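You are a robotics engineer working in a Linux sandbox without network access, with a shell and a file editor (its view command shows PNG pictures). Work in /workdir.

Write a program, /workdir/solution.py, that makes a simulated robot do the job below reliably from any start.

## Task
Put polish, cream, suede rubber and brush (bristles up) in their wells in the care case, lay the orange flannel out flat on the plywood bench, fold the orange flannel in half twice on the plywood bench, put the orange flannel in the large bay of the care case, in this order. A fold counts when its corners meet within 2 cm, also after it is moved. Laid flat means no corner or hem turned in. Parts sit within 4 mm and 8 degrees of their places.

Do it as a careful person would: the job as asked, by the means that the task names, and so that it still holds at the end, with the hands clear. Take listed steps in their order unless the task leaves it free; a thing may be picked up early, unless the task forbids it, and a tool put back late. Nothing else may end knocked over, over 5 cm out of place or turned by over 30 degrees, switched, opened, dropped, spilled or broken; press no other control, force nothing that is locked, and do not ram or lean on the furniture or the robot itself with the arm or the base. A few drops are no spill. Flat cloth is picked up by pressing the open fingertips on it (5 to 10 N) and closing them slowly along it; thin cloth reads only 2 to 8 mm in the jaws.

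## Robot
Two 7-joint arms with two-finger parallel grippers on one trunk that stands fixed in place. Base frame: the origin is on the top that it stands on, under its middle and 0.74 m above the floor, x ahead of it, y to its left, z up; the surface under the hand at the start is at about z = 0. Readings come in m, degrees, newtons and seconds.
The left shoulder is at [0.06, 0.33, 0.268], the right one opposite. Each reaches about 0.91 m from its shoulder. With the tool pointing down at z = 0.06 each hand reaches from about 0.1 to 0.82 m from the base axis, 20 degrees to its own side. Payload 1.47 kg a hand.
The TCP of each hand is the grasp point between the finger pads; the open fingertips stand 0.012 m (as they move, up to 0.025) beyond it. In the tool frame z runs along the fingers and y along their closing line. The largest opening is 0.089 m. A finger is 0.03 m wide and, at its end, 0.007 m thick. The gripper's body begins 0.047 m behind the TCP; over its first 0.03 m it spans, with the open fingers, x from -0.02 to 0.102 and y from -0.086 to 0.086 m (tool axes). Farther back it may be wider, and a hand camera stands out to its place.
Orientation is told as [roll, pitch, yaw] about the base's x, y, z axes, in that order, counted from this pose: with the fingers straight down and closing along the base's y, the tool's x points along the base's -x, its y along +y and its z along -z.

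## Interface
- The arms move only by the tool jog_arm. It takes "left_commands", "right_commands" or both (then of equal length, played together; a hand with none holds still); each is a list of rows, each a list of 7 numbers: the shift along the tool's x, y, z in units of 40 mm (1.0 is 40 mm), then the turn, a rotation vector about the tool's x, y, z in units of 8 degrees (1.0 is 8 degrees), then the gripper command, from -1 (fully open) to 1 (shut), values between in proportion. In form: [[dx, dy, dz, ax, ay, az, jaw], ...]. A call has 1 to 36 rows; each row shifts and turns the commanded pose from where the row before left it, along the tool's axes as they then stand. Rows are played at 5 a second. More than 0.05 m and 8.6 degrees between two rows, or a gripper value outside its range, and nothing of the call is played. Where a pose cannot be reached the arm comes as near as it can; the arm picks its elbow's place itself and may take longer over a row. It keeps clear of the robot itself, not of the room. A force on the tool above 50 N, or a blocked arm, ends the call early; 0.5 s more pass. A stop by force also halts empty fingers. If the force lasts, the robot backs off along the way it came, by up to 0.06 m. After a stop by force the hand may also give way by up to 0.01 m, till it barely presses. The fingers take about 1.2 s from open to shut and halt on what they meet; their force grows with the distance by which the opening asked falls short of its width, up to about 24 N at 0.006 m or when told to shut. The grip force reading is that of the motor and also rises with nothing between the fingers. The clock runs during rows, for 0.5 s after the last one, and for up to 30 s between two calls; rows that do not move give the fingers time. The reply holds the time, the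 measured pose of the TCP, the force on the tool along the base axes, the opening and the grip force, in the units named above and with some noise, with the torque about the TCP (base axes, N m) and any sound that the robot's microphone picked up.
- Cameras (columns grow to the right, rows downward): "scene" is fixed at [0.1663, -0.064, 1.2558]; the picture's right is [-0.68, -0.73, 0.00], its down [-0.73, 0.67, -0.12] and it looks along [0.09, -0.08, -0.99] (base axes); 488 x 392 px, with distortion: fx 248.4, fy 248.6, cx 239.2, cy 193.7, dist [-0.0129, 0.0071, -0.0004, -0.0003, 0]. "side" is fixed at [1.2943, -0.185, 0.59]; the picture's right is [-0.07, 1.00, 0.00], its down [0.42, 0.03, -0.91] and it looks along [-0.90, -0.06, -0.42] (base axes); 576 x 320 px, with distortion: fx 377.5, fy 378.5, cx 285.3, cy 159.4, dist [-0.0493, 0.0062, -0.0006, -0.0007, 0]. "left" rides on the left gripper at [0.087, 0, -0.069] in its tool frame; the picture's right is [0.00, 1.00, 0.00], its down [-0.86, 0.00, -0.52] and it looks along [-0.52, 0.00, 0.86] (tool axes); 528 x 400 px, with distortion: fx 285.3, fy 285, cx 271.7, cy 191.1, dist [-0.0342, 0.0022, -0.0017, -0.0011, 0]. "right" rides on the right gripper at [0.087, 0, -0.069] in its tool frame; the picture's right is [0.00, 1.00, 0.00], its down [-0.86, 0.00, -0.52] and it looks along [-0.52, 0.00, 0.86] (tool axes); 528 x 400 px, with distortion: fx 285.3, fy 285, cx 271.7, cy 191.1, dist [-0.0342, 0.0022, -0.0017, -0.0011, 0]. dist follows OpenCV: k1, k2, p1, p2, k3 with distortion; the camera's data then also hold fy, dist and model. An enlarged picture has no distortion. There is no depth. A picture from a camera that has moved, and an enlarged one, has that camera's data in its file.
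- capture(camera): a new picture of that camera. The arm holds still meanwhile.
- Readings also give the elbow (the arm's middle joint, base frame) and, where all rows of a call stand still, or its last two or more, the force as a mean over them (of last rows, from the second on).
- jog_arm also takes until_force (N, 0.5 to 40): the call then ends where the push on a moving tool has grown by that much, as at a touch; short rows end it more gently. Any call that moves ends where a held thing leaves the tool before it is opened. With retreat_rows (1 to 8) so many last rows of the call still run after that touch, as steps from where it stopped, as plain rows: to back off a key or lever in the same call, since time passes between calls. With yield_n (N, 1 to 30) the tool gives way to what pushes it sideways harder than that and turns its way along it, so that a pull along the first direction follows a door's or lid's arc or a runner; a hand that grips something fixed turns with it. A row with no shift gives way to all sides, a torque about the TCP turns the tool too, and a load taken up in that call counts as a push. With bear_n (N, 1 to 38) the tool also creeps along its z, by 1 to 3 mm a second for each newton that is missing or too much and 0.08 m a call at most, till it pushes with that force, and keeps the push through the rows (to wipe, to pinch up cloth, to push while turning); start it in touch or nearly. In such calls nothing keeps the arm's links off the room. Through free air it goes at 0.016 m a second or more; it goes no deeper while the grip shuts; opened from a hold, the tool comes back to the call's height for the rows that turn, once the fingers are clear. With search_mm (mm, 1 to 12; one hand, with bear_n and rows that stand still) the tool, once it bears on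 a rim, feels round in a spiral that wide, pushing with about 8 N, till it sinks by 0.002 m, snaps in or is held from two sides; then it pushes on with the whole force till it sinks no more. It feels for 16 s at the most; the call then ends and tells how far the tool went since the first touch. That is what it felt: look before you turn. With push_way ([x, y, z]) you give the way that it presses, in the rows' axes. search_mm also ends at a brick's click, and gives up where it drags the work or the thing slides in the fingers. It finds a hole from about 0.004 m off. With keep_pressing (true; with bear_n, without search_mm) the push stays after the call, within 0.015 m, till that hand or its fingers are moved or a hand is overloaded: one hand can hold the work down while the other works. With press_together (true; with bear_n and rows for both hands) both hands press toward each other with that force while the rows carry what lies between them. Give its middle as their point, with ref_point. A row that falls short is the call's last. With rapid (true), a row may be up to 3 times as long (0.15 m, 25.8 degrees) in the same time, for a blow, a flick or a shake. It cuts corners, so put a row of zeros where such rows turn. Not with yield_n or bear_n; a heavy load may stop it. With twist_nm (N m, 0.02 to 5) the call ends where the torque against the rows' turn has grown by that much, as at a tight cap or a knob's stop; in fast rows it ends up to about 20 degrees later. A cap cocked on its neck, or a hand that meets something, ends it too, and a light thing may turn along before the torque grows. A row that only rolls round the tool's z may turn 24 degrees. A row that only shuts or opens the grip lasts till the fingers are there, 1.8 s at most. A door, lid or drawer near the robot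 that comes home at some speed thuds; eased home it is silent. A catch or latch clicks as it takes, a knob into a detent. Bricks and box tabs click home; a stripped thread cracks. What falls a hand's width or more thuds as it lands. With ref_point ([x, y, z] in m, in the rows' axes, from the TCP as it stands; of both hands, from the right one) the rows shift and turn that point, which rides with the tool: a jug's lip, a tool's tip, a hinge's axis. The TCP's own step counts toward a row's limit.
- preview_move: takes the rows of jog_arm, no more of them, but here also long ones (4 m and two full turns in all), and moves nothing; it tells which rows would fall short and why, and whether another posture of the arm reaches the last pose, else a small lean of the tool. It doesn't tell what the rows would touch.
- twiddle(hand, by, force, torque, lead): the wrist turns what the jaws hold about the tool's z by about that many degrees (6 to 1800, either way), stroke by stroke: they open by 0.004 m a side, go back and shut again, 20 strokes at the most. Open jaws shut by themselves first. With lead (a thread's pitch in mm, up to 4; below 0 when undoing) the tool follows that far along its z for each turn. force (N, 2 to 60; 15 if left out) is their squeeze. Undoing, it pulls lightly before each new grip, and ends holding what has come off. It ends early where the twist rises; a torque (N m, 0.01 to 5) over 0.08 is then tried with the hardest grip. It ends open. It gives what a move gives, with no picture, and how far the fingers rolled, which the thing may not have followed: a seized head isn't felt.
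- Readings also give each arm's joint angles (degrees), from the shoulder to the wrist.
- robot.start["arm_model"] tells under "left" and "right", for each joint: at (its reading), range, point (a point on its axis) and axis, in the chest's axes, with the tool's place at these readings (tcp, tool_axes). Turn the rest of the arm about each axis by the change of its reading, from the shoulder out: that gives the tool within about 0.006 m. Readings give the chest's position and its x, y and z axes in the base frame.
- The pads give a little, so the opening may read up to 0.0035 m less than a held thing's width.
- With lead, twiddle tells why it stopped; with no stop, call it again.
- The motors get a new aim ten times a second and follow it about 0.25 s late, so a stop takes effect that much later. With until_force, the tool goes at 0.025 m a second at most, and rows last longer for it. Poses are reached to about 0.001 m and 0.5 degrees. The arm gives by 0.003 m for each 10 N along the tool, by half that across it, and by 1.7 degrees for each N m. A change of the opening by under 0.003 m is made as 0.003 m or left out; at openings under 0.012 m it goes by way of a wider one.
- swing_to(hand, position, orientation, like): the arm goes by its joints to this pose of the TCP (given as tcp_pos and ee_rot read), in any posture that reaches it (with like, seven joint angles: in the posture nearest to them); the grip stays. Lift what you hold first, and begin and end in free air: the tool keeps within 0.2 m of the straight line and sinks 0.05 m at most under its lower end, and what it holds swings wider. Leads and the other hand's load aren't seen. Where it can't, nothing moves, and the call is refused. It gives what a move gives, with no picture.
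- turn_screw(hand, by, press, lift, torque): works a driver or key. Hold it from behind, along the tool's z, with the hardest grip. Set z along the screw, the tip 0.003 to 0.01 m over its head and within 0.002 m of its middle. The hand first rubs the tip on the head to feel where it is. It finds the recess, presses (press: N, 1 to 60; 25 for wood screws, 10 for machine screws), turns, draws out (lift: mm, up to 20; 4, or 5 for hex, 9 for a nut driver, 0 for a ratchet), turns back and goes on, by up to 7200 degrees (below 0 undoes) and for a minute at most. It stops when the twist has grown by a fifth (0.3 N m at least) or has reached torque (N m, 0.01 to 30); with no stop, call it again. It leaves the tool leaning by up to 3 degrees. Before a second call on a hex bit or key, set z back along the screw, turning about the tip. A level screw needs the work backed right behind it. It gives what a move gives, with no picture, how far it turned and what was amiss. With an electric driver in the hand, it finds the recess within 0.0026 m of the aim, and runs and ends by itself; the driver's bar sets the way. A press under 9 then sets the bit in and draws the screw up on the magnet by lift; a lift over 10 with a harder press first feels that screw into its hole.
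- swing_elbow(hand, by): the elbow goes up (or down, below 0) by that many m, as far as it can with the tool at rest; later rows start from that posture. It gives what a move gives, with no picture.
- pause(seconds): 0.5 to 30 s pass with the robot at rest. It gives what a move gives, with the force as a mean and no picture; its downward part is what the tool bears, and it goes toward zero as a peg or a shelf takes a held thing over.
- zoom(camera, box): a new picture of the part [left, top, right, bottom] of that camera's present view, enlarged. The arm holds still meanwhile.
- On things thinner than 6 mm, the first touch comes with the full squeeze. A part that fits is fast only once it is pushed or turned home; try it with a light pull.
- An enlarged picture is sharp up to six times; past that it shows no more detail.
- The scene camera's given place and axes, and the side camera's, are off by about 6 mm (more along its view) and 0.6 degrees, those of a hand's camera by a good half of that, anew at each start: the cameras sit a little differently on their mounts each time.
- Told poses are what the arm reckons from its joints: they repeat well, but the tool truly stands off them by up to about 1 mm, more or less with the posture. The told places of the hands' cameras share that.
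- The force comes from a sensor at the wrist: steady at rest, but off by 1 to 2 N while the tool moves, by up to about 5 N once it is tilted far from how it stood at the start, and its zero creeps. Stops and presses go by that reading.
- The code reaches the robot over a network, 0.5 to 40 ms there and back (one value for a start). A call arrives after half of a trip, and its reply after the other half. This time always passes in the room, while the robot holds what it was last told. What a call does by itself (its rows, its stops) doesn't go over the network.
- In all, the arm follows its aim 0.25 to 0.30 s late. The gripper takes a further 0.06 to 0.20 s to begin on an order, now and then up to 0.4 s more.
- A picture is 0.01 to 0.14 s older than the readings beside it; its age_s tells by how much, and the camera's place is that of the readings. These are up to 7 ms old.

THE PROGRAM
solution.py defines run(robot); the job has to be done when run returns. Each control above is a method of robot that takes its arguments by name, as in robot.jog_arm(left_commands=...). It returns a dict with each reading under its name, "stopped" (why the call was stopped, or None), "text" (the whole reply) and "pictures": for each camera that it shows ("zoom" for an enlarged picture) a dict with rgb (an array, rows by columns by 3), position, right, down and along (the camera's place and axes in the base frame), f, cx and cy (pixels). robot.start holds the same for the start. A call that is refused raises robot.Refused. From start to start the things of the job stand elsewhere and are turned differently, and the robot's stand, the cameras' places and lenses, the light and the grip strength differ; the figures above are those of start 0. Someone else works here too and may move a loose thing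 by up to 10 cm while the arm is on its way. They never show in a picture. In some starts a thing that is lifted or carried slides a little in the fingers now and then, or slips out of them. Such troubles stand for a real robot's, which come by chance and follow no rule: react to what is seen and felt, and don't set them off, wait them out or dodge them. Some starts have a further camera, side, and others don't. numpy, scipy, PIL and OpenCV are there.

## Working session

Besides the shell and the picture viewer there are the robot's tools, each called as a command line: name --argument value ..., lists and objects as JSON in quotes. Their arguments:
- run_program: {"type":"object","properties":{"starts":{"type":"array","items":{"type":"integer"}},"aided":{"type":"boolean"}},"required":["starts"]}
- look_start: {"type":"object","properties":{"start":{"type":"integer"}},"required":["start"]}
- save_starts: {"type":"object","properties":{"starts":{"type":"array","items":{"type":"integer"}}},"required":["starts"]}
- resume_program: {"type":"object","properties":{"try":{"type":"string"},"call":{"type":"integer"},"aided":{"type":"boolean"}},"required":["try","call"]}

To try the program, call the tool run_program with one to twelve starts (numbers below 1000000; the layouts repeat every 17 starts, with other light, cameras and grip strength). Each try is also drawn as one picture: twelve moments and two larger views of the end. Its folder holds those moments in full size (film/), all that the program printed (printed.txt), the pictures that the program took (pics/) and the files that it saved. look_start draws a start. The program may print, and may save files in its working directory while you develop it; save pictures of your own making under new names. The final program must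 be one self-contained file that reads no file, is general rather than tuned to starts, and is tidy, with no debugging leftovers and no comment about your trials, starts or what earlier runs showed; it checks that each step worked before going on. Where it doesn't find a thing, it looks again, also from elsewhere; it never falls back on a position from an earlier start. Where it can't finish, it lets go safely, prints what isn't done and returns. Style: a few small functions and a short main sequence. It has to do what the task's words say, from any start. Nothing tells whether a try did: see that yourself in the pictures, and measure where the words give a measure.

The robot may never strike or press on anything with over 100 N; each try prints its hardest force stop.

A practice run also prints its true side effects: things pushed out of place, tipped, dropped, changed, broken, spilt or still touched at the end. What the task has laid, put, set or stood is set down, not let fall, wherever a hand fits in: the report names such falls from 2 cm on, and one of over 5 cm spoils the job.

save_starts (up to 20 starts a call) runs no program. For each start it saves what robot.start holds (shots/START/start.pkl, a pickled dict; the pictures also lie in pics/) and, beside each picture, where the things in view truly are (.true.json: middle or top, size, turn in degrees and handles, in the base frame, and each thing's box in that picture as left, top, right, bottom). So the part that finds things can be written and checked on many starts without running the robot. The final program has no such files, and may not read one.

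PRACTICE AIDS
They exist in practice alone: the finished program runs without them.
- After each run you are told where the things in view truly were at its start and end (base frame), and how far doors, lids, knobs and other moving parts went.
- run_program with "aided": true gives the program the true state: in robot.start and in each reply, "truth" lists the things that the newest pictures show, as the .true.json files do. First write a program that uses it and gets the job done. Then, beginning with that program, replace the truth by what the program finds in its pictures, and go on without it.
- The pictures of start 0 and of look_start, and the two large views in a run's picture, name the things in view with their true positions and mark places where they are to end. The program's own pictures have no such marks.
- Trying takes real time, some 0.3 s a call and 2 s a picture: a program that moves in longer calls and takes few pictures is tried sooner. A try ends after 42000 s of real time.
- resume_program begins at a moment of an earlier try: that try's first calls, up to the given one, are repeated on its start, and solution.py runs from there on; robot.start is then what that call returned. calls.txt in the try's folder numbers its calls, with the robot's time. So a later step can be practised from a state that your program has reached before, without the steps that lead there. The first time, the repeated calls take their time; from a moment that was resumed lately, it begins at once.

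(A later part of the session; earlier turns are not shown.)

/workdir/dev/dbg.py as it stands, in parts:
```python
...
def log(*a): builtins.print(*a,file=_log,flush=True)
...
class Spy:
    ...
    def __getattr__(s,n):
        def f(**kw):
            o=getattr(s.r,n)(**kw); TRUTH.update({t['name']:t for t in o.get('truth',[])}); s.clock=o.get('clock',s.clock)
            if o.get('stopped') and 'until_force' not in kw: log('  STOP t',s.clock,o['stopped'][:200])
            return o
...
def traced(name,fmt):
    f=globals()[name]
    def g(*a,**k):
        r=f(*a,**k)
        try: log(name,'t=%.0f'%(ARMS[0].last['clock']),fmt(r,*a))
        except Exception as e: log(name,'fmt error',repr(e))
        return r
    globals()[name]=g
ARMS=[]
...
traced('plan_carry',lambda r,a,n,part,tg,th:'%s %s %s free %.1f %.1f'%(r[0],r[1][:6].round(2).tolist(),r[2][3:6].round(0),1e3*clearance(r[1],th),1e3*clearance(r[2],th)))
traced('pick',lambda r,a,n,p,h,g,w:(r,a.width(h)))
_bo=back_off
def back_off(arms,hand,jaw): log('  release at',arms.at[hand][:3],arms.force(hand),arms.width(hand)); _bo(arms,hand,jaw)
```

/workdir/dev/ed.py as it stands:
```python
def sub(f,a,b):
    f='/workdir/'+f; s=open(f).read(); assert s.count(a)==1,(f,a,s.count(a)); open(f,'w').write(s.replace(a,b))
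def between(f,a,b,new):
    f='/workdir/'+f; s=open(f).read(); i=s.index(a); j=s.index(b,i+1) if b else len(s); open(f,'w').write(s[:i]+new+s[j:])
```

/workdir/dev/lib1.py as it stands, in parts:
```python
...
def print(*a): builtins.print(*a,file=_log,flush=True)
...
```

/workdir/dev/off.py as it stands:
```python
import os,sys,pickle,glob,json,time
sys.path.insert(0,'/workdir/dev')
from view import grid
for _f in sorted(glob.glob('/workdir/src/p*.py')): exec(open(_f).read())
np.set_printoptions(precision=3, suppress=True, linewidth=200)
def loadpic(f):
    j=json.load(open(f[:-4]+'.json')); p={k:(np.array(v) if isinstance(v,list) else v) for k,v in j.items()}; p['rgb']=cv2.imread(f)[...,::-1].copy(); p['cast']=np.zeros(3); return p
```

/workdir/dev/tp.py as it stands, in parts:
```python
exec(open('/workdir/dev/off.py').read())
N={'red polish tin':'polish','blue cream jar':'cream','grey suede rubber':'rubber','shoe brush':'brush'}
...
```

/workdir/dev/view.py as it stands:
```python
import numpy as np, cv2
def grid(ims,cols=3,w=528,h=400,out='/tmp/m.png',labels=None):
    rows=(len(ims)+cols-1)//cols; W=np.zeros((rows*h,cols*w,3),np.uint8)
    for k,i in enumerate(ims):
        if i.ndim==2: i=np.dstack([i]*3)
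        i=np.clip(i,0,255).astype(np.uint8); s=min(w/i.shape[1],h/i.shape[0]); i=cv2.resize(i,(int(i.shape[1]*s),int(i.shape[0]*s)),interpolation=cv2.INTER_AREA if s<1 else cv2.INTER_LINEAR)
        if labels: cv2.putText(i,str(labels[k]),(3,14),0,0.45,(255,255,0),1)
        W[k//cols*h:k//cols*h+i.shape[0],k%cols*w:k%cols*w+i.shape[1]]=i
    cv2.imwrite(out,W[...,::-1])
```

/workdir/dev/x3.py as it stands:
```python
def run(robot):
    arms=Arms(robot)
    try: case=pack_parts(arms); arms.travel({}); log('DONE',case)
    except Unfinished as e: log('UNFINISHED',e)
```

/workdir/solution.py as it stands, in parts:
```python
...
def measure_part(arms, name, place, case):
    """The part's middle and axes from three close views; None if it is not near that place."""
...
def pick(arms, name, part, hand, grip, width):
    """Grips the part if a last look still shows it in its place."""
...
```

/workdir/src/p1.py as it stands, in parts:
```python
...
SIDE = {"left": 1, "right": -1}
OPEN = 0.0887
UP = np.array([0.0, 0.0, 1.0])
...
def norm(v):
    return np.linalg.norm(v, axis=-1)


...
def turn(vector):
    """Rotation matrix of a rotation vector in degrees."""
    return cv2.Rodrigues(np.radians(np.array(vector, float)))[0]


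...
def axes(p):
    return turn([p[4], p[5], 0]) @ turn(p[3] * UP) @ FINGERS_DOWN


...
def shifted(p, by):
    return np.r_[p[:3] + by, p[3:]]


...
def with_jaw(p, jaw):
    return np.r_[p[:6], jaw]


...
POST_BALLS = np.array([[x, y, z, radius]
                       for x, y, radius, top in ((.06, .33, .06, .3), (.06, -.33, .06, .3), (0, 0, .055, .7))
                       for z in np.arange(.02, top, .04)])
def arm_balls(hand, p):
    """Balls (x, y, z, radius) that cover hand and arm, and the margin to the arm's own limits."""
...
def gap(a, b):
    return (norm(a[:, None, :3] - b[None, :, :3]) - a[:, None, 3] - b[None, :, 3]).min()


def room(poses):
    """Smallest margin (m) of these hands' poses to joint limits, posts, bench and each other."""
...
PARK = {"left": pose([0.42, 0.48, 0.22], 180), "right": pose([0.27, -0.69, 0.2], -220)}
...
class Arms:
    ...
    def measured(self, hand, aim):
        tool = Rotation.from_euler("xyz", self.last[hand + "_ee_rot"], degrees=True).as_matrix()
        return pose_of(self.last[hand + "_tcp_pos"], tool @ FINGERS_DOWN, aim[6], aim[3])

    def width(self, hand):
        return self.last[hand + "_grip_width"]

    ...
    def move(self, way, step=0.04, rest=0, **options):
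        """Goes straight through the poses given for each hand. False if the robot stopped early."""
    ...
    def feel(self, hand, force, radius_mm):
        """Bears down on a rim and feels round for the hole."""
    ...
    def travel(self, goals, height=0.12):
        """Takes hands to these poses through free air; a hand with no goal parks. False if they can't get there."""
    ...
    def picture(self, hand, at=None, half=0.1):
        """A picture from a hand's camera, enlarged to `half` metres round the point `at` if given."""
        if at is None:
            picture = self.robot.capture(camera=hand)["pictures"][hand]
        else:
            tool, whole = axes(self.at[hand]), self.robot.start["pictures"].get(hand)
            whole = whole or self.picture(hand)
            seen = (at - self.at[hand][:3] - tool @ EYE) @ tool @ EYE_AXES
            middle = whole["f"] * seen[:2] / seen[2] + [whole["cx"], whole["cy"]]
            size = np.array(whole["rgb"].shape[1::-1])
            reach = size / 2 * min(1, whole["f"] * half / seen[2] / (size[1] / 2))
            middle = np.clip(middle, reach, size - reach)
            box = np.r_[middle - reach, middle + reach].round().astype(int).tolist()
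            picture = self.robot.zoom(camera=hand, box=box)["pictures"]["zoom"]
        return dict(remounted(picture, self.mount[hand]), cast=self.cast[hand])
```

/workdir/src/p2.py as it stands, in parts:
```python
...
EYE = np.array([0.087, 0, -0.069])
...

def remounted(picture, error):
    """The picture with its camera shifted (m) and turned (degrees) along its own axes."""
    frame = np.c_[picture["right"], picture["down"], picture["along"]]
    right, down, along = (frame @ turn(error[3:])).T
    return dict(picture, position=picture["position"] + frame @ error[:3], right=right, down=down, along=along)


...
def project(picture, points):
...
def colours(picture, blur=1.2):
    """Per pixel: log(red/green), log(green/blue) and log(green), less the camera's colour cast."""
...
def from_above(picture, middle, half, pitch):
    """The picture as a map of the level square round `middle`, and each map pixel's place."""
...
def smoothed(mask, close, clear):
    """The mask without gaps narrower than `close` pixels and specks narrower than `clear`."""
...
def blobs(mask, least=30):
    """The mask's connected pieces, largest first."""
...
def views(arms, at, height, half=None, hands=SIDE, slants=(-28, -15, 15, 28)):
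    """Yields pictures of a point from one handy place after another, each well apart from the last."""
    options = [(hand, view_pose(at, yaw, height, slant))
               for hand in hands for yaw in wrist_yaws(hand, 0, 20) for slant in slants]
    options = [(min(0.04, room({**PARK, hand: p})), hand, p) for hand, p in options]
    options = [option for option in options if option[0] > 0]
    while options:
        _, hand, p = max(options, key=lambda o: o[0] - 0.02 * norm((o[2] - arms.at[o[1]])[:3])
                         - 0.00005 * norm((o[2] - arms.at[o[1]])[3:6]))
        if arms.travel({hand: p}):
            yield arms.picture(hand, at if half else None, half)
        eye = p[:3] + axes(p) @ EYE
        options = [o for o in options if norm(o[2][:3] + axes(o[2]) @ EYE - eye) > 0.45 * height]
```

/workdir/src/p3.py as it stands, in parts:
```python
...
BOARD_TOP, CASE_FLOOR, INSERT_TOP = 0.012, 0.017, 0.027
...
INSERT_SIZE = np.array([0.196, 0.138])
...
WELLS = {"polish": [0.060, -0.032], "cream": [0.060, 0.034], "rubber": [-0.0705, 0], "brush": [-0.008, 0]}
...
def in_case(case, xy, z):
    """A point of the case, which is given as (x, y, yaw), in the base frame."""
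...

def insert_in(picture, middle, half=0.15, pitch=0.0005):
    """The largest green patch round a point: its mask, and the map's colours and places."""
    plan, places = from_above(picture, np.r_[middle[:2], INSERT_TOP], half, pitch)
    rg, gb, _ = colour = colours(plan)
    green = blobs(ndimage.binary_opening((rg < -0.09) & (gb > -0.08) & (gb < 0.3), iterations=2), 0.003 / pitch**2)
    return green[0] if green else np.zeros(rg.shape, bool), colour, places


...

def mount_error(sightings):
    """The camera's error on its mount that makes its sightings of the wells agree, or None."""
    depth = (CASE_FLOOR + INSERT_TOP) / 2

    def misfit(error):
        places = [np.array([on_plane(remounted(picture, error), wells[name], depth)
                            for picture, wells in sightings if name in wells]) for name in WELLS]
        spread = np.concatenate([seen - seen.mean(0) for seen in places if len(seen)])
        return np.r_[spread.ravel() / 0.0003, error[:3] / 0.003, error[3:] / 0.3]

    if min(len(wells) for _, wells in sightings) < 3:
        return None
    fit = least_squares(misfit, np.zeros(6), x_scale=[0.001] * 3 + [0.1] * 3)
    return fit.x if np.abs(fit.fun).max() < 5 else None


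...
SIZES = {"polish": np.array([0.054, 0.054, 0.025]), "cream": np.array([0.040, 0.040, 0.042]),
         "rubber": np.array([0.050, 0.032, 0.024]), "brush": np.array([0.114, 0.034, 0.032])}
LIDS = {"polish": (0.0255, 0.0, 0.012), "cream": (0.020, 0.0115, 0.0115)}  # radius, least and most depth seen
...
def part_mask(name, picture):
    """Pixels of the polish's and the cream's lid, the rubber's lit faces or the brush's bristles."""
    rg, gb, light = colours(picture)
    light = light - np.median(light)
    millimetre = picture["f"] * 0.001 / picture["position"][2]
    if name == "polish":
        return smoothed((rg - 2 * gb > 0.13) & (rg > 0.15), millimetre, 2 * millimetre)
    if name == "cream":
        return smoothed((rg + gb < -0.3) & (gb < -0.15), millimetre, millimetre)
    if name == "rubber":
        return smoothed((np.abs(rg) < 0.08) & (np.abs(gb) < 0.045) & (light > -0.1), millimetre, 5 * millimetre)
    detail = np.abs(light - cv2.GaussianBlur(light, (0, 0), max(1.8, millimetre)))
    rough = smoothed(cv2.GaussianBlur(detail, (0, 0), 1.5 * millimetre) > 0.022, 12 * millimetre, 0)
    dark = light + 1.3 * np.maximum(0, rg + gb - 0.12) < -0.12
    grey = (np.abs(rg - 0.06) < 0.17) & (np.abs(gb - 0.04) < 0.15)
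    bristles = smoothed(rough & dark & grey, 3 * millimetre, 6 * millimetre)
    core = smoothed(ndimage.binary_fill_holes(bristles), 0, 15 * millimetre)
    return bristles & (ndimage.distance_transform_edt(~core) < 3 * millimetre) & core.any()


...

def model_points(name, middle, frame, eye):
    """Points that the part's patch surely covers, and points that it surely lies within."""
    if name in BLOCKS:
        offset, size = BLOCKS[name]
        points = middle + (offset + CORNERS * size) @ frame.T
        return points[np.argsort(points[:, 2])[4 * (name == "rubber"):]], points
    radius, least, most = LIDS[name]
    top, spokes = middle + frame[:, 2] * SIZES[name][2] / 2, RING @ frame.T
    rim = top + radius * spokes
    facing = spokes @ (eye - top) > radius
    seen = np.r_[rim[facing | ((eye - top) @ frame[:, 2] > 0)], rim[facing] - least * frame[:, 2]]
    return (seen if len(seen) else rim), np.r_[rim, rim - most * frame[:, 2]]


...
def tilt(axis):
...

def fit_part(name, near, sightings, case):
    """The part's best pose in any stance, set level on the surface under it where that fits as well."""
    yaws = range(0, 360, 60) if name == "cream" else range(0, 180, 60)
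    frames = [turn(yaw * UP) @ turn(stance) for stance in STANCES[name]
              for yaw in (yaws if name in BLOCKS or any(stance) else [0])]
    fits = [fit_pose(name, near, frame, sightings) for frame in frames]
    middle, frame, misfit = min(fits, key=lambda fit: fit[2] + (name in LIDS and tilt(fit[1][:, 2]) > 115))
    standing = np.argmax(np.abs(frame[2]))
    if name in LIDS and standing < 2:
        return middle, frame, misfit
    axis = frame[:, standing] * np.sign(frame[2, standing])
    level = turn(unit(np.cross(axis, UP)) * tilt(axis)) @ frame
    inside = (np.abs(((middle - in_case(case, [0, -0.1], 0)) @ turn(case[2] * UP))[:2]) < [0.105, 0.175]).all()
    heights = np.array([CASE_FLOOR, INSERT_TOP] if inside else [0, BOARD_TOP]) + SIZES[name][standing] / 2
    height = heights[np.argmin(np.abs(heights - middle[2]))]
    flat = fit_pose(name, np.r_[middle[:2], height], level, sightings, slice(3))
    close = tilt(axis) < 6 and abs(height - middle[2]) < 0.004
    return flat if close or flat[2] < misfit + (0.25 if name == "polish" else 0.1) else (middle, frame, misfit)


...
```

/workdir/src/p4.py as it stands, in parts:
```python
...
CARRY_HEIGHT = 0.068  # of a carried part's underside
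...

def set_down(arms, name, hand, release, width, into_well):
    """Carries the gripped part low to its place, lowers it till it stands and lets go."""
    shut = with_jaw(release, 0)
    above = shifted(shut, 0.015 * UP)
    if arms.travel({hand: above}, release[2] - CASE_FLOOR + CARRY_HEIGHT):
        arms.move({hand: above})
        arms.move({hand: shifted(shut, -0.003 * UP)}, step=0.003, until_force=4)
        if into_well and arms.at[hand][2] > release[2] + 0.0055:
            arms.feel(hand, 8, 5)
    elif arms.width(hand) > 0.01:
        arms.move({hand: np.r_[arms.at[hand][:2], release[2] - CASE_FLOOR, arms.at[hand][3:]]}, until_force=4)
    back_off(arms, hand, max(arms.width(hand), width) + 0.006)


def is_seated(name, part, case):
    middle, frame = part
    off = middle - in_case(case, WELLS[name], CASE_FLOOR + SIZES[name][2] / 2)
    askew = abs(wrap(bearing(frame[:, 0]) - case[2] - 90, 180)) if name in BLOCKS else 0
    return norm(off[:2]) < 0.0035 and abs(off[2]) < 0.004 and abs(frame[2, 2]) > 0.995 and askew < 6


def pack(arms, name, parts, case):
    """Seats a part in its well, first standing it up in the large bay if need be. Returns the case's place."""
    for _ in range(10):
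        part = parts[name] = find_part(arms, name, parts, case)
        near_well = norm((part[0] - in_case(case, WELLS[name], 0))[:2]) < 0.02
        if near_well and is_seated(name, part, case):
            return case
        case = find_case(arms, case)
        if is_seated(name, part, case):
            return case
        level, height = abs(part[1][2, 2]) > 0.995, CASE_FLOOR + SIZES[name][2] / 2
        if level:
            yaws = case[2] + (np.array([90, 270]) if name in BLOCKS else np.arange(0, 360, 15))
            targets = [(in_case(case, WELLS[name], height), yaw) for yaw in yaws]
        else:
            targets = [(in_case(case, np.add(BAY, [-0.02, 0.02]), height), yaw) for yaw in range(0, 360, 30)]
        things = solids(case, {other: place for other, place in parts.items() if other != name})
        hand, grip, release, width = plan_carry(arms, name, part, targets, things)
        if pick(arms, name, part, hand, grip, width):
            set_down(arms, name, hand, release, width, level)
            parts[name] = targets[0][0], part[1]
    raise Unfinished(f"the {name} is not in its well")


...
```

run_program --starts '[0,1,2,6,12,13]' --aided true

```text
start 0: the program ran to its end; ended at 336 s after 293 calls; force stops 0; side effects: none; picture: runs/014_start0/film.png
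truly, at the start (base frame, m): red polish tin middle [0.272, -0.315, 0.025], turned 90.0 degrees; blue cream jar middle [0.285, 0.074, 0.02], turned -176.0 degrees; shoe brush middle [0.247, -0.17, 0.028], turned 169.0 degrees; grey suede rubber middle [0.292, -0.058, 0.024], turned -130.0 degrees; orange flannel middle [0.347, 0.228, 0.019], its own corners [[0.432, 0.246, 0.001], [0.34, 0.307, 0.001], [0.243, 0.209, 0.011], [0.421, 0.149, 0.005]], 28% lying open; plywood bench top [0.202, -0.21, 0.0], turned 90.0 degrees; large bay of the care case top [0.442, -0.233, 0.017], turned 90.0 degrees; wooden care case middle [0.442, -0.16, 0.027], turned 90.0 degrees; care kit board middle [0.387, -0.16, 0.006], turned 90.0 degrees
truly, at the end (base frame, m): red polish tin middle [0.501, -0.092, 0.03], turned 90.0 degrees; blue cream jar middle [0.501, -0.025, 0.038], turned 42.0 degrees; shoe brush middle [0.433, -0.061, 0.033], turned 89.0 degrees; grey suede rubber middle [0.371, -0.06, 0.029], turned -90.0 degrees; orange flannel middle [0.347, 0.228, 0.019], its own corners [[0.432, 0.246, 0.001], [0.34, 0.307, 0.001], [0.243, 0.208, 0.011], [0.421, 0.149, 0.005]], 28% lying open; plywood bench top [0.202, -0.21, 0.0], turned 90.0 degrees; large bay of the care case top [0.442, -0.233, 0.017], turned 90.0 degrees; far heel margin middle [0.158, 0.673, 0.186], turned to 74.5 degrees (shut 0.0, open 80.0); near ball margin middle [0.226, 0.779, 0.187], turned to 77.9 degrees (shut 0.0, open 80.0); far ball margin middle [0.15, 0.779, 0.186], turned to 76.6 degrees (shut 0.0, open 80.0)
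truly, parts that move: near waist margin turns from 0 (shut) to 80 (open) degrees: 75.9 at the start, 75.9 to 75.9 on the way, 75.9 at the end; far heel margin turns from 0 (shut) to 80 (open) degrees: 74.5 at the start, 74.5 to 74.5 on the way, 74.5 at the end; near ball margin turns from 0 (shut) to 80 (open) degrees: 77.9 at the start, 77.9 to 77.9 on the way, 77.9 at the end; far waist margin turns from 0 (shut) to 80 (open) degrees: 74.1 at the start, 74.1 to 74.1 on the way, 74.1 at the end; far ball margin turns from 0 (shut) to 80 (open) degrees: 76.6 at the start, 76.6 to 76.6 on the way, 76.6 at the end

start 1: the program ran to its end; ended at 87 s after 91 calls; force stops 0; side effects: none; picture: runs/014_start1/film.png
truly, at the start (base frame, m): red polish tin middle [0.222, -0.365, 0.025], turned 90.0 degrees; blue cream jar middle [0.134, -0.107, 0.021], turned 119.0 degrees; shoe brush middle [0.153, -0.213, 0.026], turned 161.0 degrees; grey suede rubber middle [0.153, 0.005, 0.012], turned 36.0 degrees; orange flannel middle [0.257, 0.154, 0.018], its own corners [[0.348, 0.184, 0.013], [0.241, 0.222, 0.001], [0.165, 0.089, 0.001], [0.339, 0.09, 0.002]], 26% lying open; plywood bench top [0.152, -0.26, 0.0], turned 90.0 degrees; large bay of the care case top [0.392, -0.282, 0.017], turned 90.0 degrees; wooden care case middle [0.392, -0.21, 0.027], turned 90.0 degrees; care kit board middle [0.337, -0.21, 0.006], turned 90.0 degrees
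truly, at the end (base frame, m): red polish tin middle [0.222, -0.365, 0.025], turned 90.0 degrees; blue cream jar middle [0.134, -0.107, 0.021], turned 119.0 degrees; shoe brush middle [0.153, -0.213, 0.026], turned 161.0 degrees; grey suede rubber middle [0.153, 0.005, 0.012], turned 36.0 degrees; orange flannel middle [0.257, 0.154, 0.018], its own corners [[0.348, 0.184, 0.013], [0.241, 0.222, 0.001], [0.165, 0.089, 0.001], [0.339, 0.09, 0.002]], 26% lying open; plywood bench top [0.152, -0.26, 0.0], turned 90.0 degrees; large bay of the care case top [0.392, -0.282, 0.017], turned 90.0 degrees; wooden care case middle [0.392, -0.21, 0.027], turned 90.0 degrees; care kit board middle [0.337, -0.21, 0.006], turned 90.0 degrees
truly, parts that move: near heel margin turns from 0 (shut) to 80 (open) degrees: 77.1 at the start, 77.1 to 77.1 on the way, 77.1 at the end; near waist margin turns from 0 (shut) to 80 (open) degrees: 75.9 at the start, 75.9 to 75.9 on the way, 75.9 at the end; far heel margin turns from 0 (shut) to 80 (open) degrees: 74.5 at the start, 74.5 to 74.5 on the way, 74.5 at the end; near ball margin turns from 0 (shut) to 80 (open) degrees: 77.9 at the start, 77.9 to 77.9 on the way, 77.9 at the end; far waist margin turns from 0 (shut) to 80 (open) degrees: 74.1 at the start, 74.1 to 74.1 on the way, 74.1 at the end; far ball margin turns from 0 (shut) to 80 (open) degrees: 76.6 at the start, 76.6 to 76.6 on the way, 76.6 at the end

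start 2: the program ran to its end; ended at 364 s after 336 calls; force stops 0; side effects: none; picture: runs/014_start2/film.png
truly, at the start (base frame, m): red polish tin middle [0.222, -0.315, 0.025], turned 90.0 degrees; blue cream jar middle [0.214, 0.078, 0.021], turned -174.0 degrees; shoe brush middle [0.222, -0.195, 0.028], turned 90.0 degrees; grey suede rubber middle [0.129, -0.071, 0.012], turned 142.0 degrees; orange flannel middle [0.283, 0.155, 0.016], its own corners [[0.351, 0.185, 0.001], [0.253, 0.227, 0.002], [0.185, 0.129, 0.01], [0.363, 0.089, 0.006]], 30% lying open; plywood bench top [0.152, -0.21, 0.0], turned 90.0 degrees; large bay of the care case top [0.392, -0.233, 0.017], turned 90.0 degrees; wooden care case middle [0.392, -0.16, 0.027], turned 90.0 degrees; care kit board middle [0.337, -0.16, 0.006], turned 90.0 degrees
truly, at the end (base frame, m): red polish tin middle [0.475, -0.086, 0.03], turned 66.0 degrees; blue cream jar middle [0.398, -0.21, 0.038], turned -126.0 degrees; shoe brush middle [0.222, -0.195, 0.028], turned 90.0 degrees; grey suede rubber middle [0.129, -0.071, 0.012], turned 142.0 degrees; orange flannel middle [0.283, 0.156, 0.016], its own corners [[0.351, 0.185, 0.001], [0.253, 0.227, 0.002], [0.182, 0.127, 0.011], [0.363, 0.088, 0.006]], 30% lying open; plywood bench top [0.152, -0.21, 0.0], turned 90.0 degrees; large bay of the care case top [0.413, -0.225, 0.017], turned 89.0 degrees; care kit board middle [0.337, -0.16, 0.006], turned 90.0 degrees; wooden care case middle [0.413, -0.152, 0.027], turned 89.0 degrees

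start 6: the program ran to its end; ended at 275 s after 304 calls; force stops 0; side effects: none; picture: runs/014_start6/film.png
truly, at the start (base frame, m): red polish tin middle [0.222, -0.315, 0.025], turned 90.0 degrees; blue cream jar middle [0.138, 0.018, 0.021], turned 156.0 degrees; shoe brush middle [0.222, -0.195, 0.028], turned 90.0 degrees; grey suede rubber middle [0.138, -0.055, 0.016], turned -90.0 degrees; orange flannel middle [0.274, 0.186, 0.016], its own corners [[0.365, 0.192, 0.001], [0.273, 0.252, 0.002], [0.18, 0.205, 0.01], [0.352, 0.089, 0.003]], 30% lying open; plywood bench top [0.152, -0.21, 0.0], turned 90.0 degrees; large bay of the care case top [0.392, -0.232, 0.017], turned 90.0 degrees; wooden care case middle [0.392, -0.16, 0.027], turned 90.0 degrees; care kit board middle [0.337, -0.16, 0.006], turned 90.0 degrees
truly, at the end (base frame, m): red polish tin middle [0.454, -0.092, 0.03], turned 105.0 degrees; blue cream jar middle [0.456, -0.026, 0.038], turned 170.0 degrees; shoe brush middle [0.387, -0.06, 0.033], turned 90.0 degrees; grey suede rubber middle [0.326, -0.059, 0.029], turned -90.0 degrees; orange flannel middle [0.274, 0.186, 0.016], its own corners [[0.365, 0.192, 0.001], [0.273, 0.252, 0.002], [0.18, 0.205, 0.01], [0.352, 0.089, 0.003]], 30% lying open; plywood bench top [0.152, -0.21, 0.0], turned 90.0 degrees; large bay of the care case top [0.395, -0.232, 0.017], turned 90.0 degrees

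start 12: the program ran to its end; ended at 275 s after 302 calls; force stops 0; side effects: none; picture: runs/014_start12/film.png
truly, at the start (base frame, m): red polish tin middle [0.222, -0.315, 0.025], turned 90.0 degrees; blue cream jar middle [0.147, -0.031, 0.026], turned 64.0 degrees; shoe brush middle [0.199, -0.164, 0.028], turned 166.0 degrees; grey suede rubber middle [0.141, 0.04, 0.012], turned 168.0 degrees; orange flannel middle [0.282, 0.147, 0.019], its own corners [[0.37, 0.157, 0.001], [0.267, 0.213, 0.002], [0.181, 0.149, 0.003], [0.359, 0.062, 0.004]], 29% lying open; plywood bench top [0.152, -0.21, 0.0], turned 90.0 degrees; large bay of the care case top [0.392, -0.232, 0.017], turned 90.0 degrees; wooden care case middle [0.392, -0.16, 0.027], turned 90.0 degrees; care kit board middle [0.337, -0.16, 0.006], turned 90.0 degrees
truly, at the end (base frame, m): red polish tin middle [0.452, -0.092, 0.03], turned 107.0 degrees; blue cream jar middle [0.452, -0.028, 0.038], turned 46.0 degrees; shoe brush middle [0.385, -0.062, 0.033], turned 90.0 degrees; grey suede rubber middle [0.323, -0.061, 0.029], turned 90.0 degrees; orange flannel middle [0.282, 0.147, 0.019], its own corners [[0.37, 0.157, 0.001], [0.267, 0.213, 0.002], [0.181, 0.149, 0.003], [0.359, 0.062, 0.004]], 29% lying open; plywood bench top [0.152, -0.21, 0.0], turned 90.0 degrees; large bay of the care case top [0.392, -0.233, 0.017], turned 90.0 degrees; near heel margin middle [0.166, 0.673, 0.186], turned to 77.1 degrees (shut 0.0, open 80.0); near waist margin middle [0.17, 0.726, 0.186], turned to 75.9 degrees (shut 0.0, open 80.0); far heel margin middle [0.108, 0.673, 0.186], turned to 74.5 degrees (shut 0.0, open 80.0); near ball margin middle [0.176,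 0.779, 0.187], turned to 77.9 degrees (shut 0.0, open 80.0); far waist margin middle [0.104, 0.726, 0.186], turned to 74.1 degrees (shut 0.0, open 80.0); far ball margin middle [0.1, 0.779, 0.186], turned to 76.6 degrees (shut 0.0, open 80.0)
truly, parts that move: near heel margin turns from 0 (shut) to 80 (open) degrees: 77.1 at the start, 77.1 to 77.1 on the way, 77.1 at the end; near waist margin turns from 0 (shut) to 80 (open) degrees: 75.9 at the start, 75.9 to 75.9 on the way, 75.9 at the end; far heel margin turns from 0 (shut) to 80 (open) degrees: 74.5 at the start, 74.5 to 74.5 on the way, 74.5 at the end; near ball margin turns from 0 (shut) to 80 (open) degrees: 77.9 at the start, 77.9 to 77.9 on the way, 77.9 at the end; far waist margin turns from 0 (shut) to 80 (open) degrees: 74.1 at the start, 74.1 to 74.1 on the way, 74.1 at the end; far ball margin turns from 0 (shut) to 80 (open) degrees: 76.6 at the start, 76.6 to 76.6 on the way, 76.6 at the end

start 13: the program ran to its end; ended at 296 s after 335 calls; force stops 0; side effects: none; picture: runs/014_start13/film.png
truly, at the start (base frame, m): red polish tin middle [0.222, -0.315, 0.025], turned 90.0 degrees; blue cream jar middle [0.169, 0.05, 0.021], turned 166.0 degrees; shoe brush middle [0.152, -0.149, 0.026], turned 6.0 degrees; grey suede rubber middle [0.183, -0.081, 0.024], turned -15.0 degrees; orange flannel middle [0.259, 0.144, 0.019], its own corners [[0.339, 0.167, 0.001], [0.255, 0.222, 0.002], [0.184, 0.15, 0.048], [0.342, 0.073, 0.005]], 24% lying open; plywood bench top [0.152, -0.21, 0.0], turned 90.0 degrees; large bay of the care case top [0.392, -0.232, 0.017], turned 90.0 degrees; wooden care case middle [0.392, -0.16, 0.027], turned 90.0 degrees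; care kit board middle [0.337, -0.16, 0.006], turned 90.0 degrees
truly, at the end (base frame, m): red polish tin middle [0.453, -0.094, 0.03], turned 53.0 degrees; blue cream jar middle [0.452, -0.028, 0.038], turned 171.0 degrees; shoe brush middle [0.383, -0.061, 0.033], turned 90.0 degrees; grey suede rubber middle [0.322, -0.061, 0.029], turned -90.0 degrees; orange flannel middle [0.259, 0.144, 0.019], its own corners [[0.339, 0.167, 0.001], [0.255, 0.222, 0.002], [0.184, 0.15, 0.048], [0.342, 0.073, 0.005]], 24% lying open; plywood bench top [0.152, -0.21, 0.0], turned 90.0 degrees; large bay of the care case top [0.392, -0.233, 0.017], turned 90.0 degrees; near heel margin middle [0.166, 0.673, 0.186], turned to 77.1 degrees (shut 0.0, open 80.0); near waist margin middle [0.17, 0.726, 0.186], turned to 75.9 degrees (shut 0.0, open 80.0); far heel margin middle [0.108, 0.673, 0.186], turned to 74.5 degrees (shut 0.0, open 80.0); near ball margin middle [0.176, 0.779, 0.187], turned to 77.9 degrees (shut 0.0, open 80.0); far waist margin middle [0.104, 0.726, 0.186], turned to 74.1 degrees (shut 0.0, open 80.0); far ball margin middle [0.1, 0.779, 0.186], turned to 76.6 degrees (shut 0.0, open 80.0)
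truly, parts that move: near heel margin turns from 0 (shut) to 80 (open) degrees: 77.1 at the start, 77.1 to 77.1 on the way, 77.1 at the end; near waist margin turns from 0 (shut) to 80 (open) degrees: 75.9 at the start, 75.9 to 75.9 on the way, 75.9 at the end; far heel margin turns from 0 (shut) to 80 (open) degrees: 74.5 at the start, 74.5 to 74.5 on the way, 74.5 at the end; near ball margin turns from 0 (shut) to 80 (open) degrees: 77.9 at the start, 77.9 to 77.9 on the way, 77.9 at the end; far waist margin turns from 0 (shut) to 80 (open) degrees: 74.1 at the start, 74.1 to 74.1 on the way, 74.1 at the end; far ball margin turns from 0 (shut) to 80 (open) degrees: 76.6 at the start, 76.6 to 76.6 on the way, 76.6 at the end
```

```bash
cd /workdir; for s in 0 1 2 6 12 13; do echo == $s; grep -v -E "^measure_part.*\(\[|^plan|^pick.*True|release" runs/014_start$s/log.txt | cut -c1-150 | head -20; done
```

```text
== 0
  SHORT t 232.7 left [ 0.4224 -0.2109  0.1354 59.8507 -0.     -0.      0.0887] [-0.0036  0.0005 -0.0028 -0.3511  0.2939 -0.2892  0.    ] [51.3, 40.7, 
  STOP t 321.3 stopped in row 3 (left hand): it sank and bears again, or is held from two sides; the commanded pose is now the measured one
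  feel [ -0.6   0.8 -10.9] 
DONE [ 0.4422 -0.0602  0.157 ]
== 1
  no travel t 41.3 {'left': [0.23, -0.34, 0.15, 80.0, -4.92, 0.87]}
  no travel t 41.3 {'left': [0.22, -0.36, 0.17, -40.0, -5.14, -6.13]}
measure_part t=41 ('polish', None)
  no travel t 53.0 {'left': [0.23, -0.34, 0.15, 80.0, -4.92, 0.87]}
  no travel t 53.0 {'left': [0.22, -0.36, 0.17, -60.0, -6.93, -4.0]}
measure_part t=53 ('polish', None)
UNFINISHED the polish was not found
== 2
  no travel t 41.5 {'left': [0.22, -0.31, 0.17, -40.0, -5.14, -6.13]}
  no travel t 74.5 {'left': [0.22, -0.21, 0.17, 100.0, 7.88, 1.39]}
  no travel t 87.5 {'left': [0.21, -0.31, 0.17, -40.0, -5.14, -6.13]}
  feel [ 5.   4.2 -9.7] 
  SHORT t 133.3 left [ 0.4576 -0.0874  0.0929 90.4026 -0.293  -1.0021  0.0601] [ 0.0004  0.0015 -0.0051 -0.1026 -0.007   1.0005  0.    ] [34.0, 29.9, 
pick t=209 (False, 0.0888)
  no outline cream 1
  no outline cream 2
  no outline cream 3
  no outline cream 4
  no outline cream 5
  no outline cream 6
measure_part t=263 ('cream', None)
  no outline cream 7
  no outline cream 8
measure_part t=271 ('cream', None)
  no outline cream 9
  no outline cream 10
  no outline cream 11
  no outline cream 12
== 6
  no travel t 37.0 {'left': [0.23, -0.29, 0.15, 80.0, -4.92, 0.87]}
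  no travel t 37.0 {'left': [0.21, -0.31, 0.17, -40.0, -5.14, -6.13]}
  no travel t 51.7 {'left': [0.2, -0.15, 0.22, 40.0, -3.21, 3.83]}
  no travel t 70.8 {'left': [0.22, -0.21, 0.17, 100.0, 7.88, 1.39]}
  no travel t 70.8 {'left': [0.24, -0.18, 0.15, 40.0, -3.21, 3.83]}
  no travel t 70.8 {'left': [0.21, -0.19, 0.17, -20.0, -2.74, -7.52]}
  no travel t 80.9 {'left': [0.21, -0.31, 0.17, -40.0, -5.14, -6.13]}
  no travel t 80.9 {'left': [0.23, -0.32, 0.17, 180.0, 0.0, 8.0]}
DONE [ 0.3951 -0.0608 -0.3244]
== 12
  SHORT t 36.8 left [  0.2638  -0.15     0.2438 180.       0.       8.       0.0887] [ 0.0037 -0.0014  0.0002  0.3138 -0.242  -0.1012  0.    ] [44.9, 
  no travel t 39.2 {'left': [0.23, -0.29, 0.15, 80.0, -4.92, 0.87]}
  no travel t 39.2 {'left': [0.21, -0.31, 0.17, -40.0, -5.14, -6.13]}
  no travel t 54.4 {'left': [0.2, -0.15, 0.22, 60.0, -4.33, 2.5]}
  no travel t 74.7 {'left': [0.2, -0.17, 0.17, 80.0, 7.88, -1.39]}
  no travel t 79.1 {'left': [0.23, -0.29, 0.15, 80.0, -4.92, 0.87]}
  no travel t 83.0 {'left': [0.21, -0.31, 0.17, -40.0, -5.14, -6.13]}
  STOP t 262.0 stopped in row 3 (left hand): it sank and bears again, or is held from two sides; the commanded pose is now the measured one
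  feel [ 0.2 -0.7 -9.2] 
DONE [ 0.3918 -0.0609 -0.1748]
== 13
  no travel t 40.9 {'left': [0.23, -0.29, 0.15, 80.0, -4.92, 0.87]}
  no travel t 40.9 {'left': [0.21, -0.31, 0.17, -40.0, -5.14, -6.13]}
  no travel t 67.1 {'left': [0.23, -0.21, 0.24, 120.0, 6.93, 4.0]}
  no travel t 75.0 {'left': [0.16, -0.16, 0.17, 160.0, 2.74, 7.52]}
  no travel t 75.0 {'left': [0.15, -0.16, 0.17, 100.0, 7.88, 1.39]}
  no travel t 80.0 {'left': [0.21, -0.31, 0.17, -40.0, -5.14, -6.13]}
  no travel t 80.0 {'left': [0.23, -0.32, 0.17, 160.0, 2.74, 7.52]}
  no travel t 202.3 {'left': [0.16, -0.15, 0.17, 160.0, 2.74, 7.52]}
  no travel t 202.3 {'left': [0.15, -0.16, 0.17, 100.0, 7.88, 1.39]}
pick t=214 (False, 0.0889)
  SHORT t 268.3 left [ 0.372  -0.2132  0.1235 30.1727 -0.      0.      0.0887] [-0.0033 -0.0003  0.0033 -0.2727 -0.0498  0.0867  0.    ] [61.1, 35.5, 
  STOP t 283.3 stopped in row 3 (left hand): it sank and bears again, or is held from two sides; the commanded pose is now the measured one
  feel [ -1.6   1.3 -11.3] 
DONE [ 0.3923 -0.0603  0.1013]
```

```bash
cd /workdir; sed -n '1,200p' runs/014_start2/log.txt | cut -c1-170 | grep -v "no outline" | sed -n '6,24p'; cat > /tmp/t4.py <<'E'
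exec(open('/workdir/dev/off.py').read())
import re,ast
seen=set()
for f in glob.glob('/workdir/runs/014_start*/log.txt'):
    for l in open(f):
        if 'no travel' in l:
            d=ast.literal_eval(l[l.index('{'):]); h,p=next(iter(d.items())); 
            if tuple(p) in seen: continue
            seen.add(tuple(p)); p=np.r_[p,OPEN]; b,m=arm_balls(h,p); o,_=arm_balls('right',PARK['right'])
            G=norm(b[:-6,None,:3]-POST_BALLS[None,:,:3])-b[:-6,None,3]-POST_BALLS[None,:,3]; i,j=np.unravel_index(G.argmin(),G.shape)
            print(p[:4],'own %.3f post %.3f'%(m,G.min()),i,POST_BALLS[j,:3],'arm %.3f'%gap(b,o))
E
python /tmp/t4.py | head -14; python - <<'E'
exec(open('/workdir/dev/off.py').read())
ims=[]
for i in (1,2,3,4,7,9):
    n,p,pl=pickle.load(open(f'/workdir/runs/014_start2/fail{i}.pkl','rb')); im=p['rgb'].copy(); cv2.drawContours(im,cv2.findContours(part_mask(n,p).astype('u1'),cv2.RETR_LIST,1)[0],-1,(0,255,0),1); ims.append(im)
grid(ims,6,290,220)
E
```

```text
measure_part t=84 ('brush', ([0.222, -0.195, 0.028], 0, [0.3, 0.3, 0.0, 0]))
  no travel t 87.5 {'left': [0.21, -0.31, 0.17, -40.0, -5.14, -6.13]}
measure_part t=92 ('polish', ([0.222, -0.315, 0.024], 0, [0.1, -0.4, -0.5, 0]))
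plan_carry t=95 left [0.22, -0.32, 0.05, 91.27, -0.0, 0.0] [90.  0. -0.] free 16.7 1.5
pick t=106 (True, 0.0541)
  feel [ 5.   4.2 -9.7] 
  release at [ 0.4584 -0.0882  0.0542] [-4.1  0.8  7.6] 0.0541
  SHORT t 133.3 left [ 0.4576 -0.0874  0.0929 90.4026 -0.293  -1.0021  0.0601] [ 0.0004  0.0015 -0.0051 -0.1026 -0.007   1.0005  0.    ] [34.0, 29.9, 14.0, 101.4, -8.8, 4
measure_part t=140 ('polish', ([0.495, -0.089, 0.045], 38, [-1.1, -0.1, 1.8, 42]))
plan_carry t=143 left [0.48, -0.09, 0.06, 25.15, -0.0, -38.32] [15. -0. -0.] free 3.2 16.5
pick t=151 (True, 0.0536)
  release at [ 0.3936 -0.2051  0.0574] [-0.4  0.1  0.7] 0.0536
measure_part t=168 ('polish', ([0.393, -0.206, 0.03], 0, [-0.6, -0.8, -0.5, 0]))
plan_carry t=171 right [0.39, -0.21, 0.05, -87.38, 0.0, 0.0] [-90.  -0.  -0.] free 18.8 1.5
pick t=182 (True, 0.0541)
  release at [ 0.4745 -0.0867  0.0564] [ 0.1 -0.2  1.2] 0.0541
measure_part t=196 ('polish', ([0.475, -0.087, 0.03], 0, [0.2, -0.9, -0.5, 0]))
measure_part t=203 ('cream', ([0.215, 0.076, 0.023], 92, [0.6, -2.3, 1.7, 89]))
plan_carry t=206 right [0.21, 0.09, 0.04, -85.31, -39.72, -3.26] [-87.  52.   2.] free 11.1 7.7
[ 0.23 -0.29  0.15 80.  ] own 0.081 post 0.050 1 [ 0.06 -0.33  0.18] arm 0.062
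[  0.21  -0.31   0.17 -40.  ] own 0.026 post 0.027 4 [ 0.06 -0.33  0.26] arm 0.018
[ 0.2  -0.15  0.22 40.  ] own 0.094 post 0.049 12 [0.  0.  0.5] arm 0.070
[  0.22  -0.21   0.17 100.  ] own 0.097 post 0.072 1 [ 0.06 -0.33  0.22] arm 0.073
[ 0.24 -0.18  0.15 40.  ] own 0.089 post 0.068 5 [ 0.06 -0.33  0.26] arm 0.069
[  0.21  -0.19   0.17 -20.  ] own 0.046 post 0.035 12 [0.   0.   0.46] arm 0.081
[  0.23  -0.32   0.17 180.  ] own 0.018 post 0.058 7 [ 0.06 -0.33  0.26] arm 0.057
[ 0.23 -0.34  0.15 80.  ] own 0.034 post 0.041 1 [ 0.06 -0.33  0.18] arm 0.054
[  0.22  -0.36   0.17 -40.  ] own 0.021 post 0.008 5 [ 0.06 -0.33  0.22] arm 0.010
[  0.22  -0.36   0.17 -60.  ] own 0.004 post 0.038 4 [ 0.06 -0.33  0.26] arm 0.028
[  0.22  -0.31   0.17 -40.  ] own 0.025 post 0.036 5 [ 0.06 -0.33  0.22] arm 0.027
[  0.23  -0.21   0.24 120.  ] own 0.071 post 0.079 1 [ 0.06 -0.33  0.26] arm 0.078
[  0.16  -0.16   0.17 160.  ] own 0.107 post 0.035 12 [0.   0.   0.46] arm 0.079
[  0.15  -0.16   0.17 100.  ] own 0.117 post 0.018 12 [0.   0.   0.46] arm 0.047
```

View /tmp/m.png

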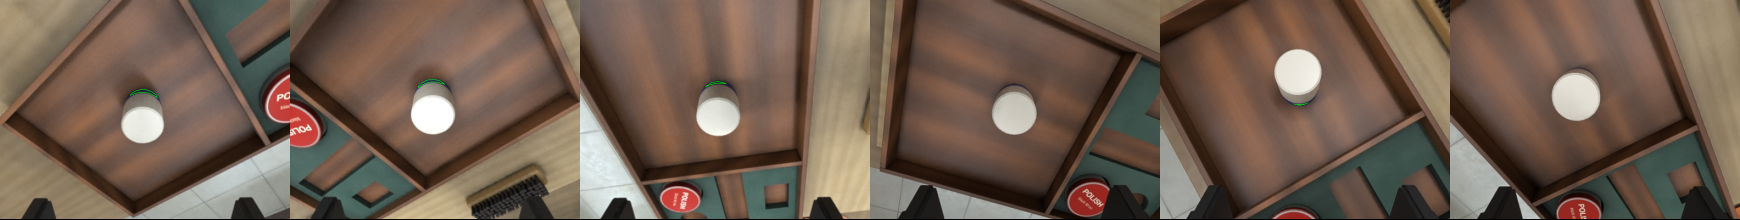

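```bash
cd /workdir; python - <<'E'
exec(open('/workdir/dev/ed.py').read())
sub('src/p3.py','''    core = smoothed(ndimage.binary_fill_holes(bristles), 0, 15 * millimetre)
    return bristles & (ndimage.distance_transform_edt(~core) < 3 * millimetre) & core.any()
''','''    core = smoothed(ndimage.binary_fill_holes(bristles), 6 * millimetre, 13 * millimetre)
    return bristles & (ndimage.distance_transform_edt(~core) < 4.5 * millimetre) & core.any()
''')
sub('src/p3.py','''key=lambda fit: fit[2] + (name in LIDS and tilt(fit[1][:, 2]) > 115))
''','''key=lambda fit: fit[2] + (name in LIDS and doubt(*fit[:2], sightings)))
''')
sub('src/p3.py','def fit_part(','''def doubt(middle, frame, sightings):
    """Counts against a lidded part's pose: being upside down, and bare wood where its body should be."""
    body = middle - 0.008 * frame[:, 2]
    wood = [ndimage.map_coordinates(colours(picture, 3)[1], project(picture, body[None]).T[::-1], order=0)[0] > 0.09
            for picture, _ in sightings]
    return (tilt(frame[:, 2]) > 115) + np.mean(wood) * (tilt(frame[:, 2]) > 50)


def fit_part(''')
sub('src/p3.py','def mount_error(','''def case_still_at(picture, case):
    """Whether a close picture shows the green insert where it was measured."""
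    plan, places = from_above(picture, np.r_[case[:2], INSERT_TOP], 0.2, 0.002)
    local = ((places - in_case(case, [0, 0], 0)) @ turn(case[2] * UP))[is_green(colours(plan)), :2]
    astray = (np.abs(local) > INSERT_SIZE / 2 + 0.004).any(1)
    for name, xy in WELLS.items():
        astray |= (np.abs(local - xy) < SIZES[name][1::-1] / 2 - 0.009).all(1)
    return len(local) > 600 and astray.mean() < 0.015


def mount_error(''')
sub('src/p3.py','''    rg, gb, _ = colour = colours(plan)
    green = blobs(ndimage.binary_opening((rg < -0.09) & (gb > -0.08) & (gb < 0.3), iterations=2), 0.003 / pitch**2)
    return green[0] if green else np.zeros(rg.shape, bool), colour, places
''','''    colour = colours(plan)
    green = blobs(is_green(colour), 0.003 / pitch**2)
    return green[0] if green else np.zeros(colour[0].shape, bool), colour, places
''')
sub('src/p3.py','def insert_in(','''def is_green(colour):
    return ndimage.binary_opening((colour[0] < -0.09) & (colour[1] > -0.08) & (colour[1] < 0.3), iterations=2)


def insert_in(''')
between('src/p2.py','    options = [(min(0.04','\n\n\n','''    options = [(min(0.04, room({**PARK, hand: p})), hand, p) for hand, p in options]
    options = [(margin + 0.2 * min(0, SIDE[hand] * p[1] + 0.08), hand, p) for margin, hand, p in options if margin > 0]
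    while options:
        _, hand, p = max(options, key=lambda o: o[0] - 0.02 * norm((o[2] - arms.at[o[1]])[:3])
                         - 0.00005 * norm((o[2] - arms.at[o[1]])[3:6]))
        if arms.travel({hand: p}):
            yield arms.picture(hand, at if half else None, half)
            options = [o for o in options if norm(eye(o[2]) - eye(p)) > 0.45 * height]
        else:
            options = [o for o in options if o[1] != hand or norm((o[2] - p)[:3]) > 0.05 or abs(o[2][3] - p[3]) > 45]''')
sub('src/p2.py','def remounted(','''def eye(p):
    return p[:3] + axes(p) @ EYE


def remounted(''')
sub('src/p1.py','(at - self.at[hand][:3] - tool @ EYE)','(at - eye(self.at[hand]))')
sub('src/p3.py','def model_points(name, middle, frame, eye):','def model_points(name, middle, frame, camera):')
sub('src/p3.py','''spokes @ (eye - top) > radius
    seen = np.r_[rim[facing | ((eye - top)''','''spokes @ (camera - top) > radius
    seen = np.r_[rim[facing | ((camera - top)''')
between('src/p4.py','def set_down(','def is_seated(','''def lower(arms, hand, release, case=None):
    """Carries the gripped part low to its place and lowers it till it stands; into a well if the case is given."""
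    shut = with_jaw(release, 0)
    height = release[2] - CASE_FLOOR + CARRY_HEIGHT
    if not arms.travel({hand: np.r_[shut[:2], max(height, shut[2] + 0.02), shut[3:]]}, height):
        return False
    if case is not None and not case_still_at(arms.picture(hand), case):
        return False
    arms.move({hand: shifted(shut, 0.015 * UP)}, step=0.01, until_force=5)
    arms.move({hand: shifted(shut, -0.003 * UP)}, step=0.003, until_force=4)
    if case is not None and 0.0055 < arms.at[hand][2] - release[2] < 0.014:
        arms.feel(hand, 6, 4)
    return arms.at[hand][2] - release[2] < 0.0055


def set_down(arms, hand, grip, release, case):
    """Sets the gripped part down at its place, or else back where it was. Returns the pose at which it let go."""
    if not lower(arms, hand, release, case) and arms.width(hand) > 0.01:
        lower(arms, hand, grip)
        arms.move({hand: shifted(arms.at[hand], -0.1 * UP)}, until_force=3)
    let_go = arms.at[hand]
    back_off(arms, hand, max(arms.width(hand) + 0.006, release[6]))
    return let_go


''')
sub('src/p4.py','''            set_down(arms, name, hand, release, width, level)
            parts[name] = targets[0][0], part[1]
''','''            let_go = set_down(arms, hand, grip, release, case if level else None)
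            parts[name] = np.r_[let_go[:2], height], part[1]
''')
sub('dev/dbg.py',"traced('pick'","traced('case_still_at',lambda r,p,c:(r,pickle.dump((p,c),open('case%.0f.pkl'%ARMS[0].last['clock'],'wb'))))\ntraced('pick'")
sub('dev/dbg.py',"and 'until_force' not in kw:","and 'until_force' not in kw and 'search_mm' not in kw:")
E
python dev/tp.py brush cream| cut -c1-70
```

```text
cream 0 [0.  0.8 1. ] yaw 94.1 tilt 88/90 misfit 0.33 t 0.4
cream 1 [-0.6 -0.   0. ] yaw -37.8 tilt 0/0 misfit 0.36 t 0.4
cream 2 [-0.1 -0.6  1.8] yaw 96.0 tilt 92/89 misfit 0.46 t 0.3
cream 6 [-0.4 -0.1  0. ] yaw -129.0 tilt 0/0 misfit 0.22 t 0.3
cream 7 [ 0.  -0.   1.8] yaw -176.6 tilt 90/90 misfit 0.39 t 0.3
cream 11 [ 0.2 -0.1  0. ] yaw -175.7 tilt 0/0 misfit 0.21 t 0.4
cream 12 [ 0.2 -0.5  0.6] yaw 177.4 tilt 25/22 misfit 0.20 t 0.4
cream 15 [-0.2  0.6  0. ] yaw -117.5 tilt 0/0 misfit 0.20 t 0.4
cream 16 [-0.5  0.5  0. ] yaw -178.5 tilt 0/0 misfit 0.23 t 0.4
brush 0 [-0.6  1.1  0. ] yaw -0.2 tilt 0/0 misfit 0.58 t 0.1
brush 1 [-1.3 -0.7 -0.3] yaw -0.3 tilt 9/10 misfit 0.28 t 0.1
brush 2 [-0.   0.1  0. ] yaw -0.2 tilt 0/0 misfit 0.31 t 0.1
brush 4 [-0.3 -0.2  0. ] yaw 0.2 tilt 0/0 misfit 0.36 t 0.1
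brush 6 [-0.9 -0.5  0. ] yaw 0.3 tilt 0/0 misfit 0.40 t 0.1
brush 7 [-0.9  0.1  0. ] yaw -1.4 tilt 0/0 misfit 0.34 t 0.1
brush 8 [-0.3 -0.   0. ] yaw -0.1 tilt 0/0 misfit 0.35 t 0.1
brush 11 [-0.2  0.2  0. ] yaw 0.2 tilt 0/0 misfit 0.54 t 0.1
brush 12 [-1.   0.6  0. ] yaw -1.4 tilt 0/0 misfit 0.39 t 0.1
brush 13 [ 0.   0.4 -1.2] yaw -0.0 tilt 10/10 misfit 0.51 t 0.1
brush 15 [-0.5  0.1  0. ] yaw -0.2 tilt 0/0 misfit 0.41 t 0.1
brush 16 [-1.4  0.1  0.7] yaw -1.3 tilt 11/12 misfit 0.33 t 0.1
```

```bash
cd /workdir; cat src/p[1-4].py dev/dbg.py dev/x3.py > solution.py; cat > dev/sl.sh <<'E'
#!/bin/bash
# summary of logs of a run
for d in /workdir/runs/$1_start*; do echo "== ${d##*_}"; grep -v -E "^measure_part.*\(\[|^plan|^pick.*True|release|no travel|still_at.*True" $d/log.txt | cut -c1-${2:-150} | head -${3:-14}; done
E
chmod +x dev/sl.sh
```

```text
(no output)
```

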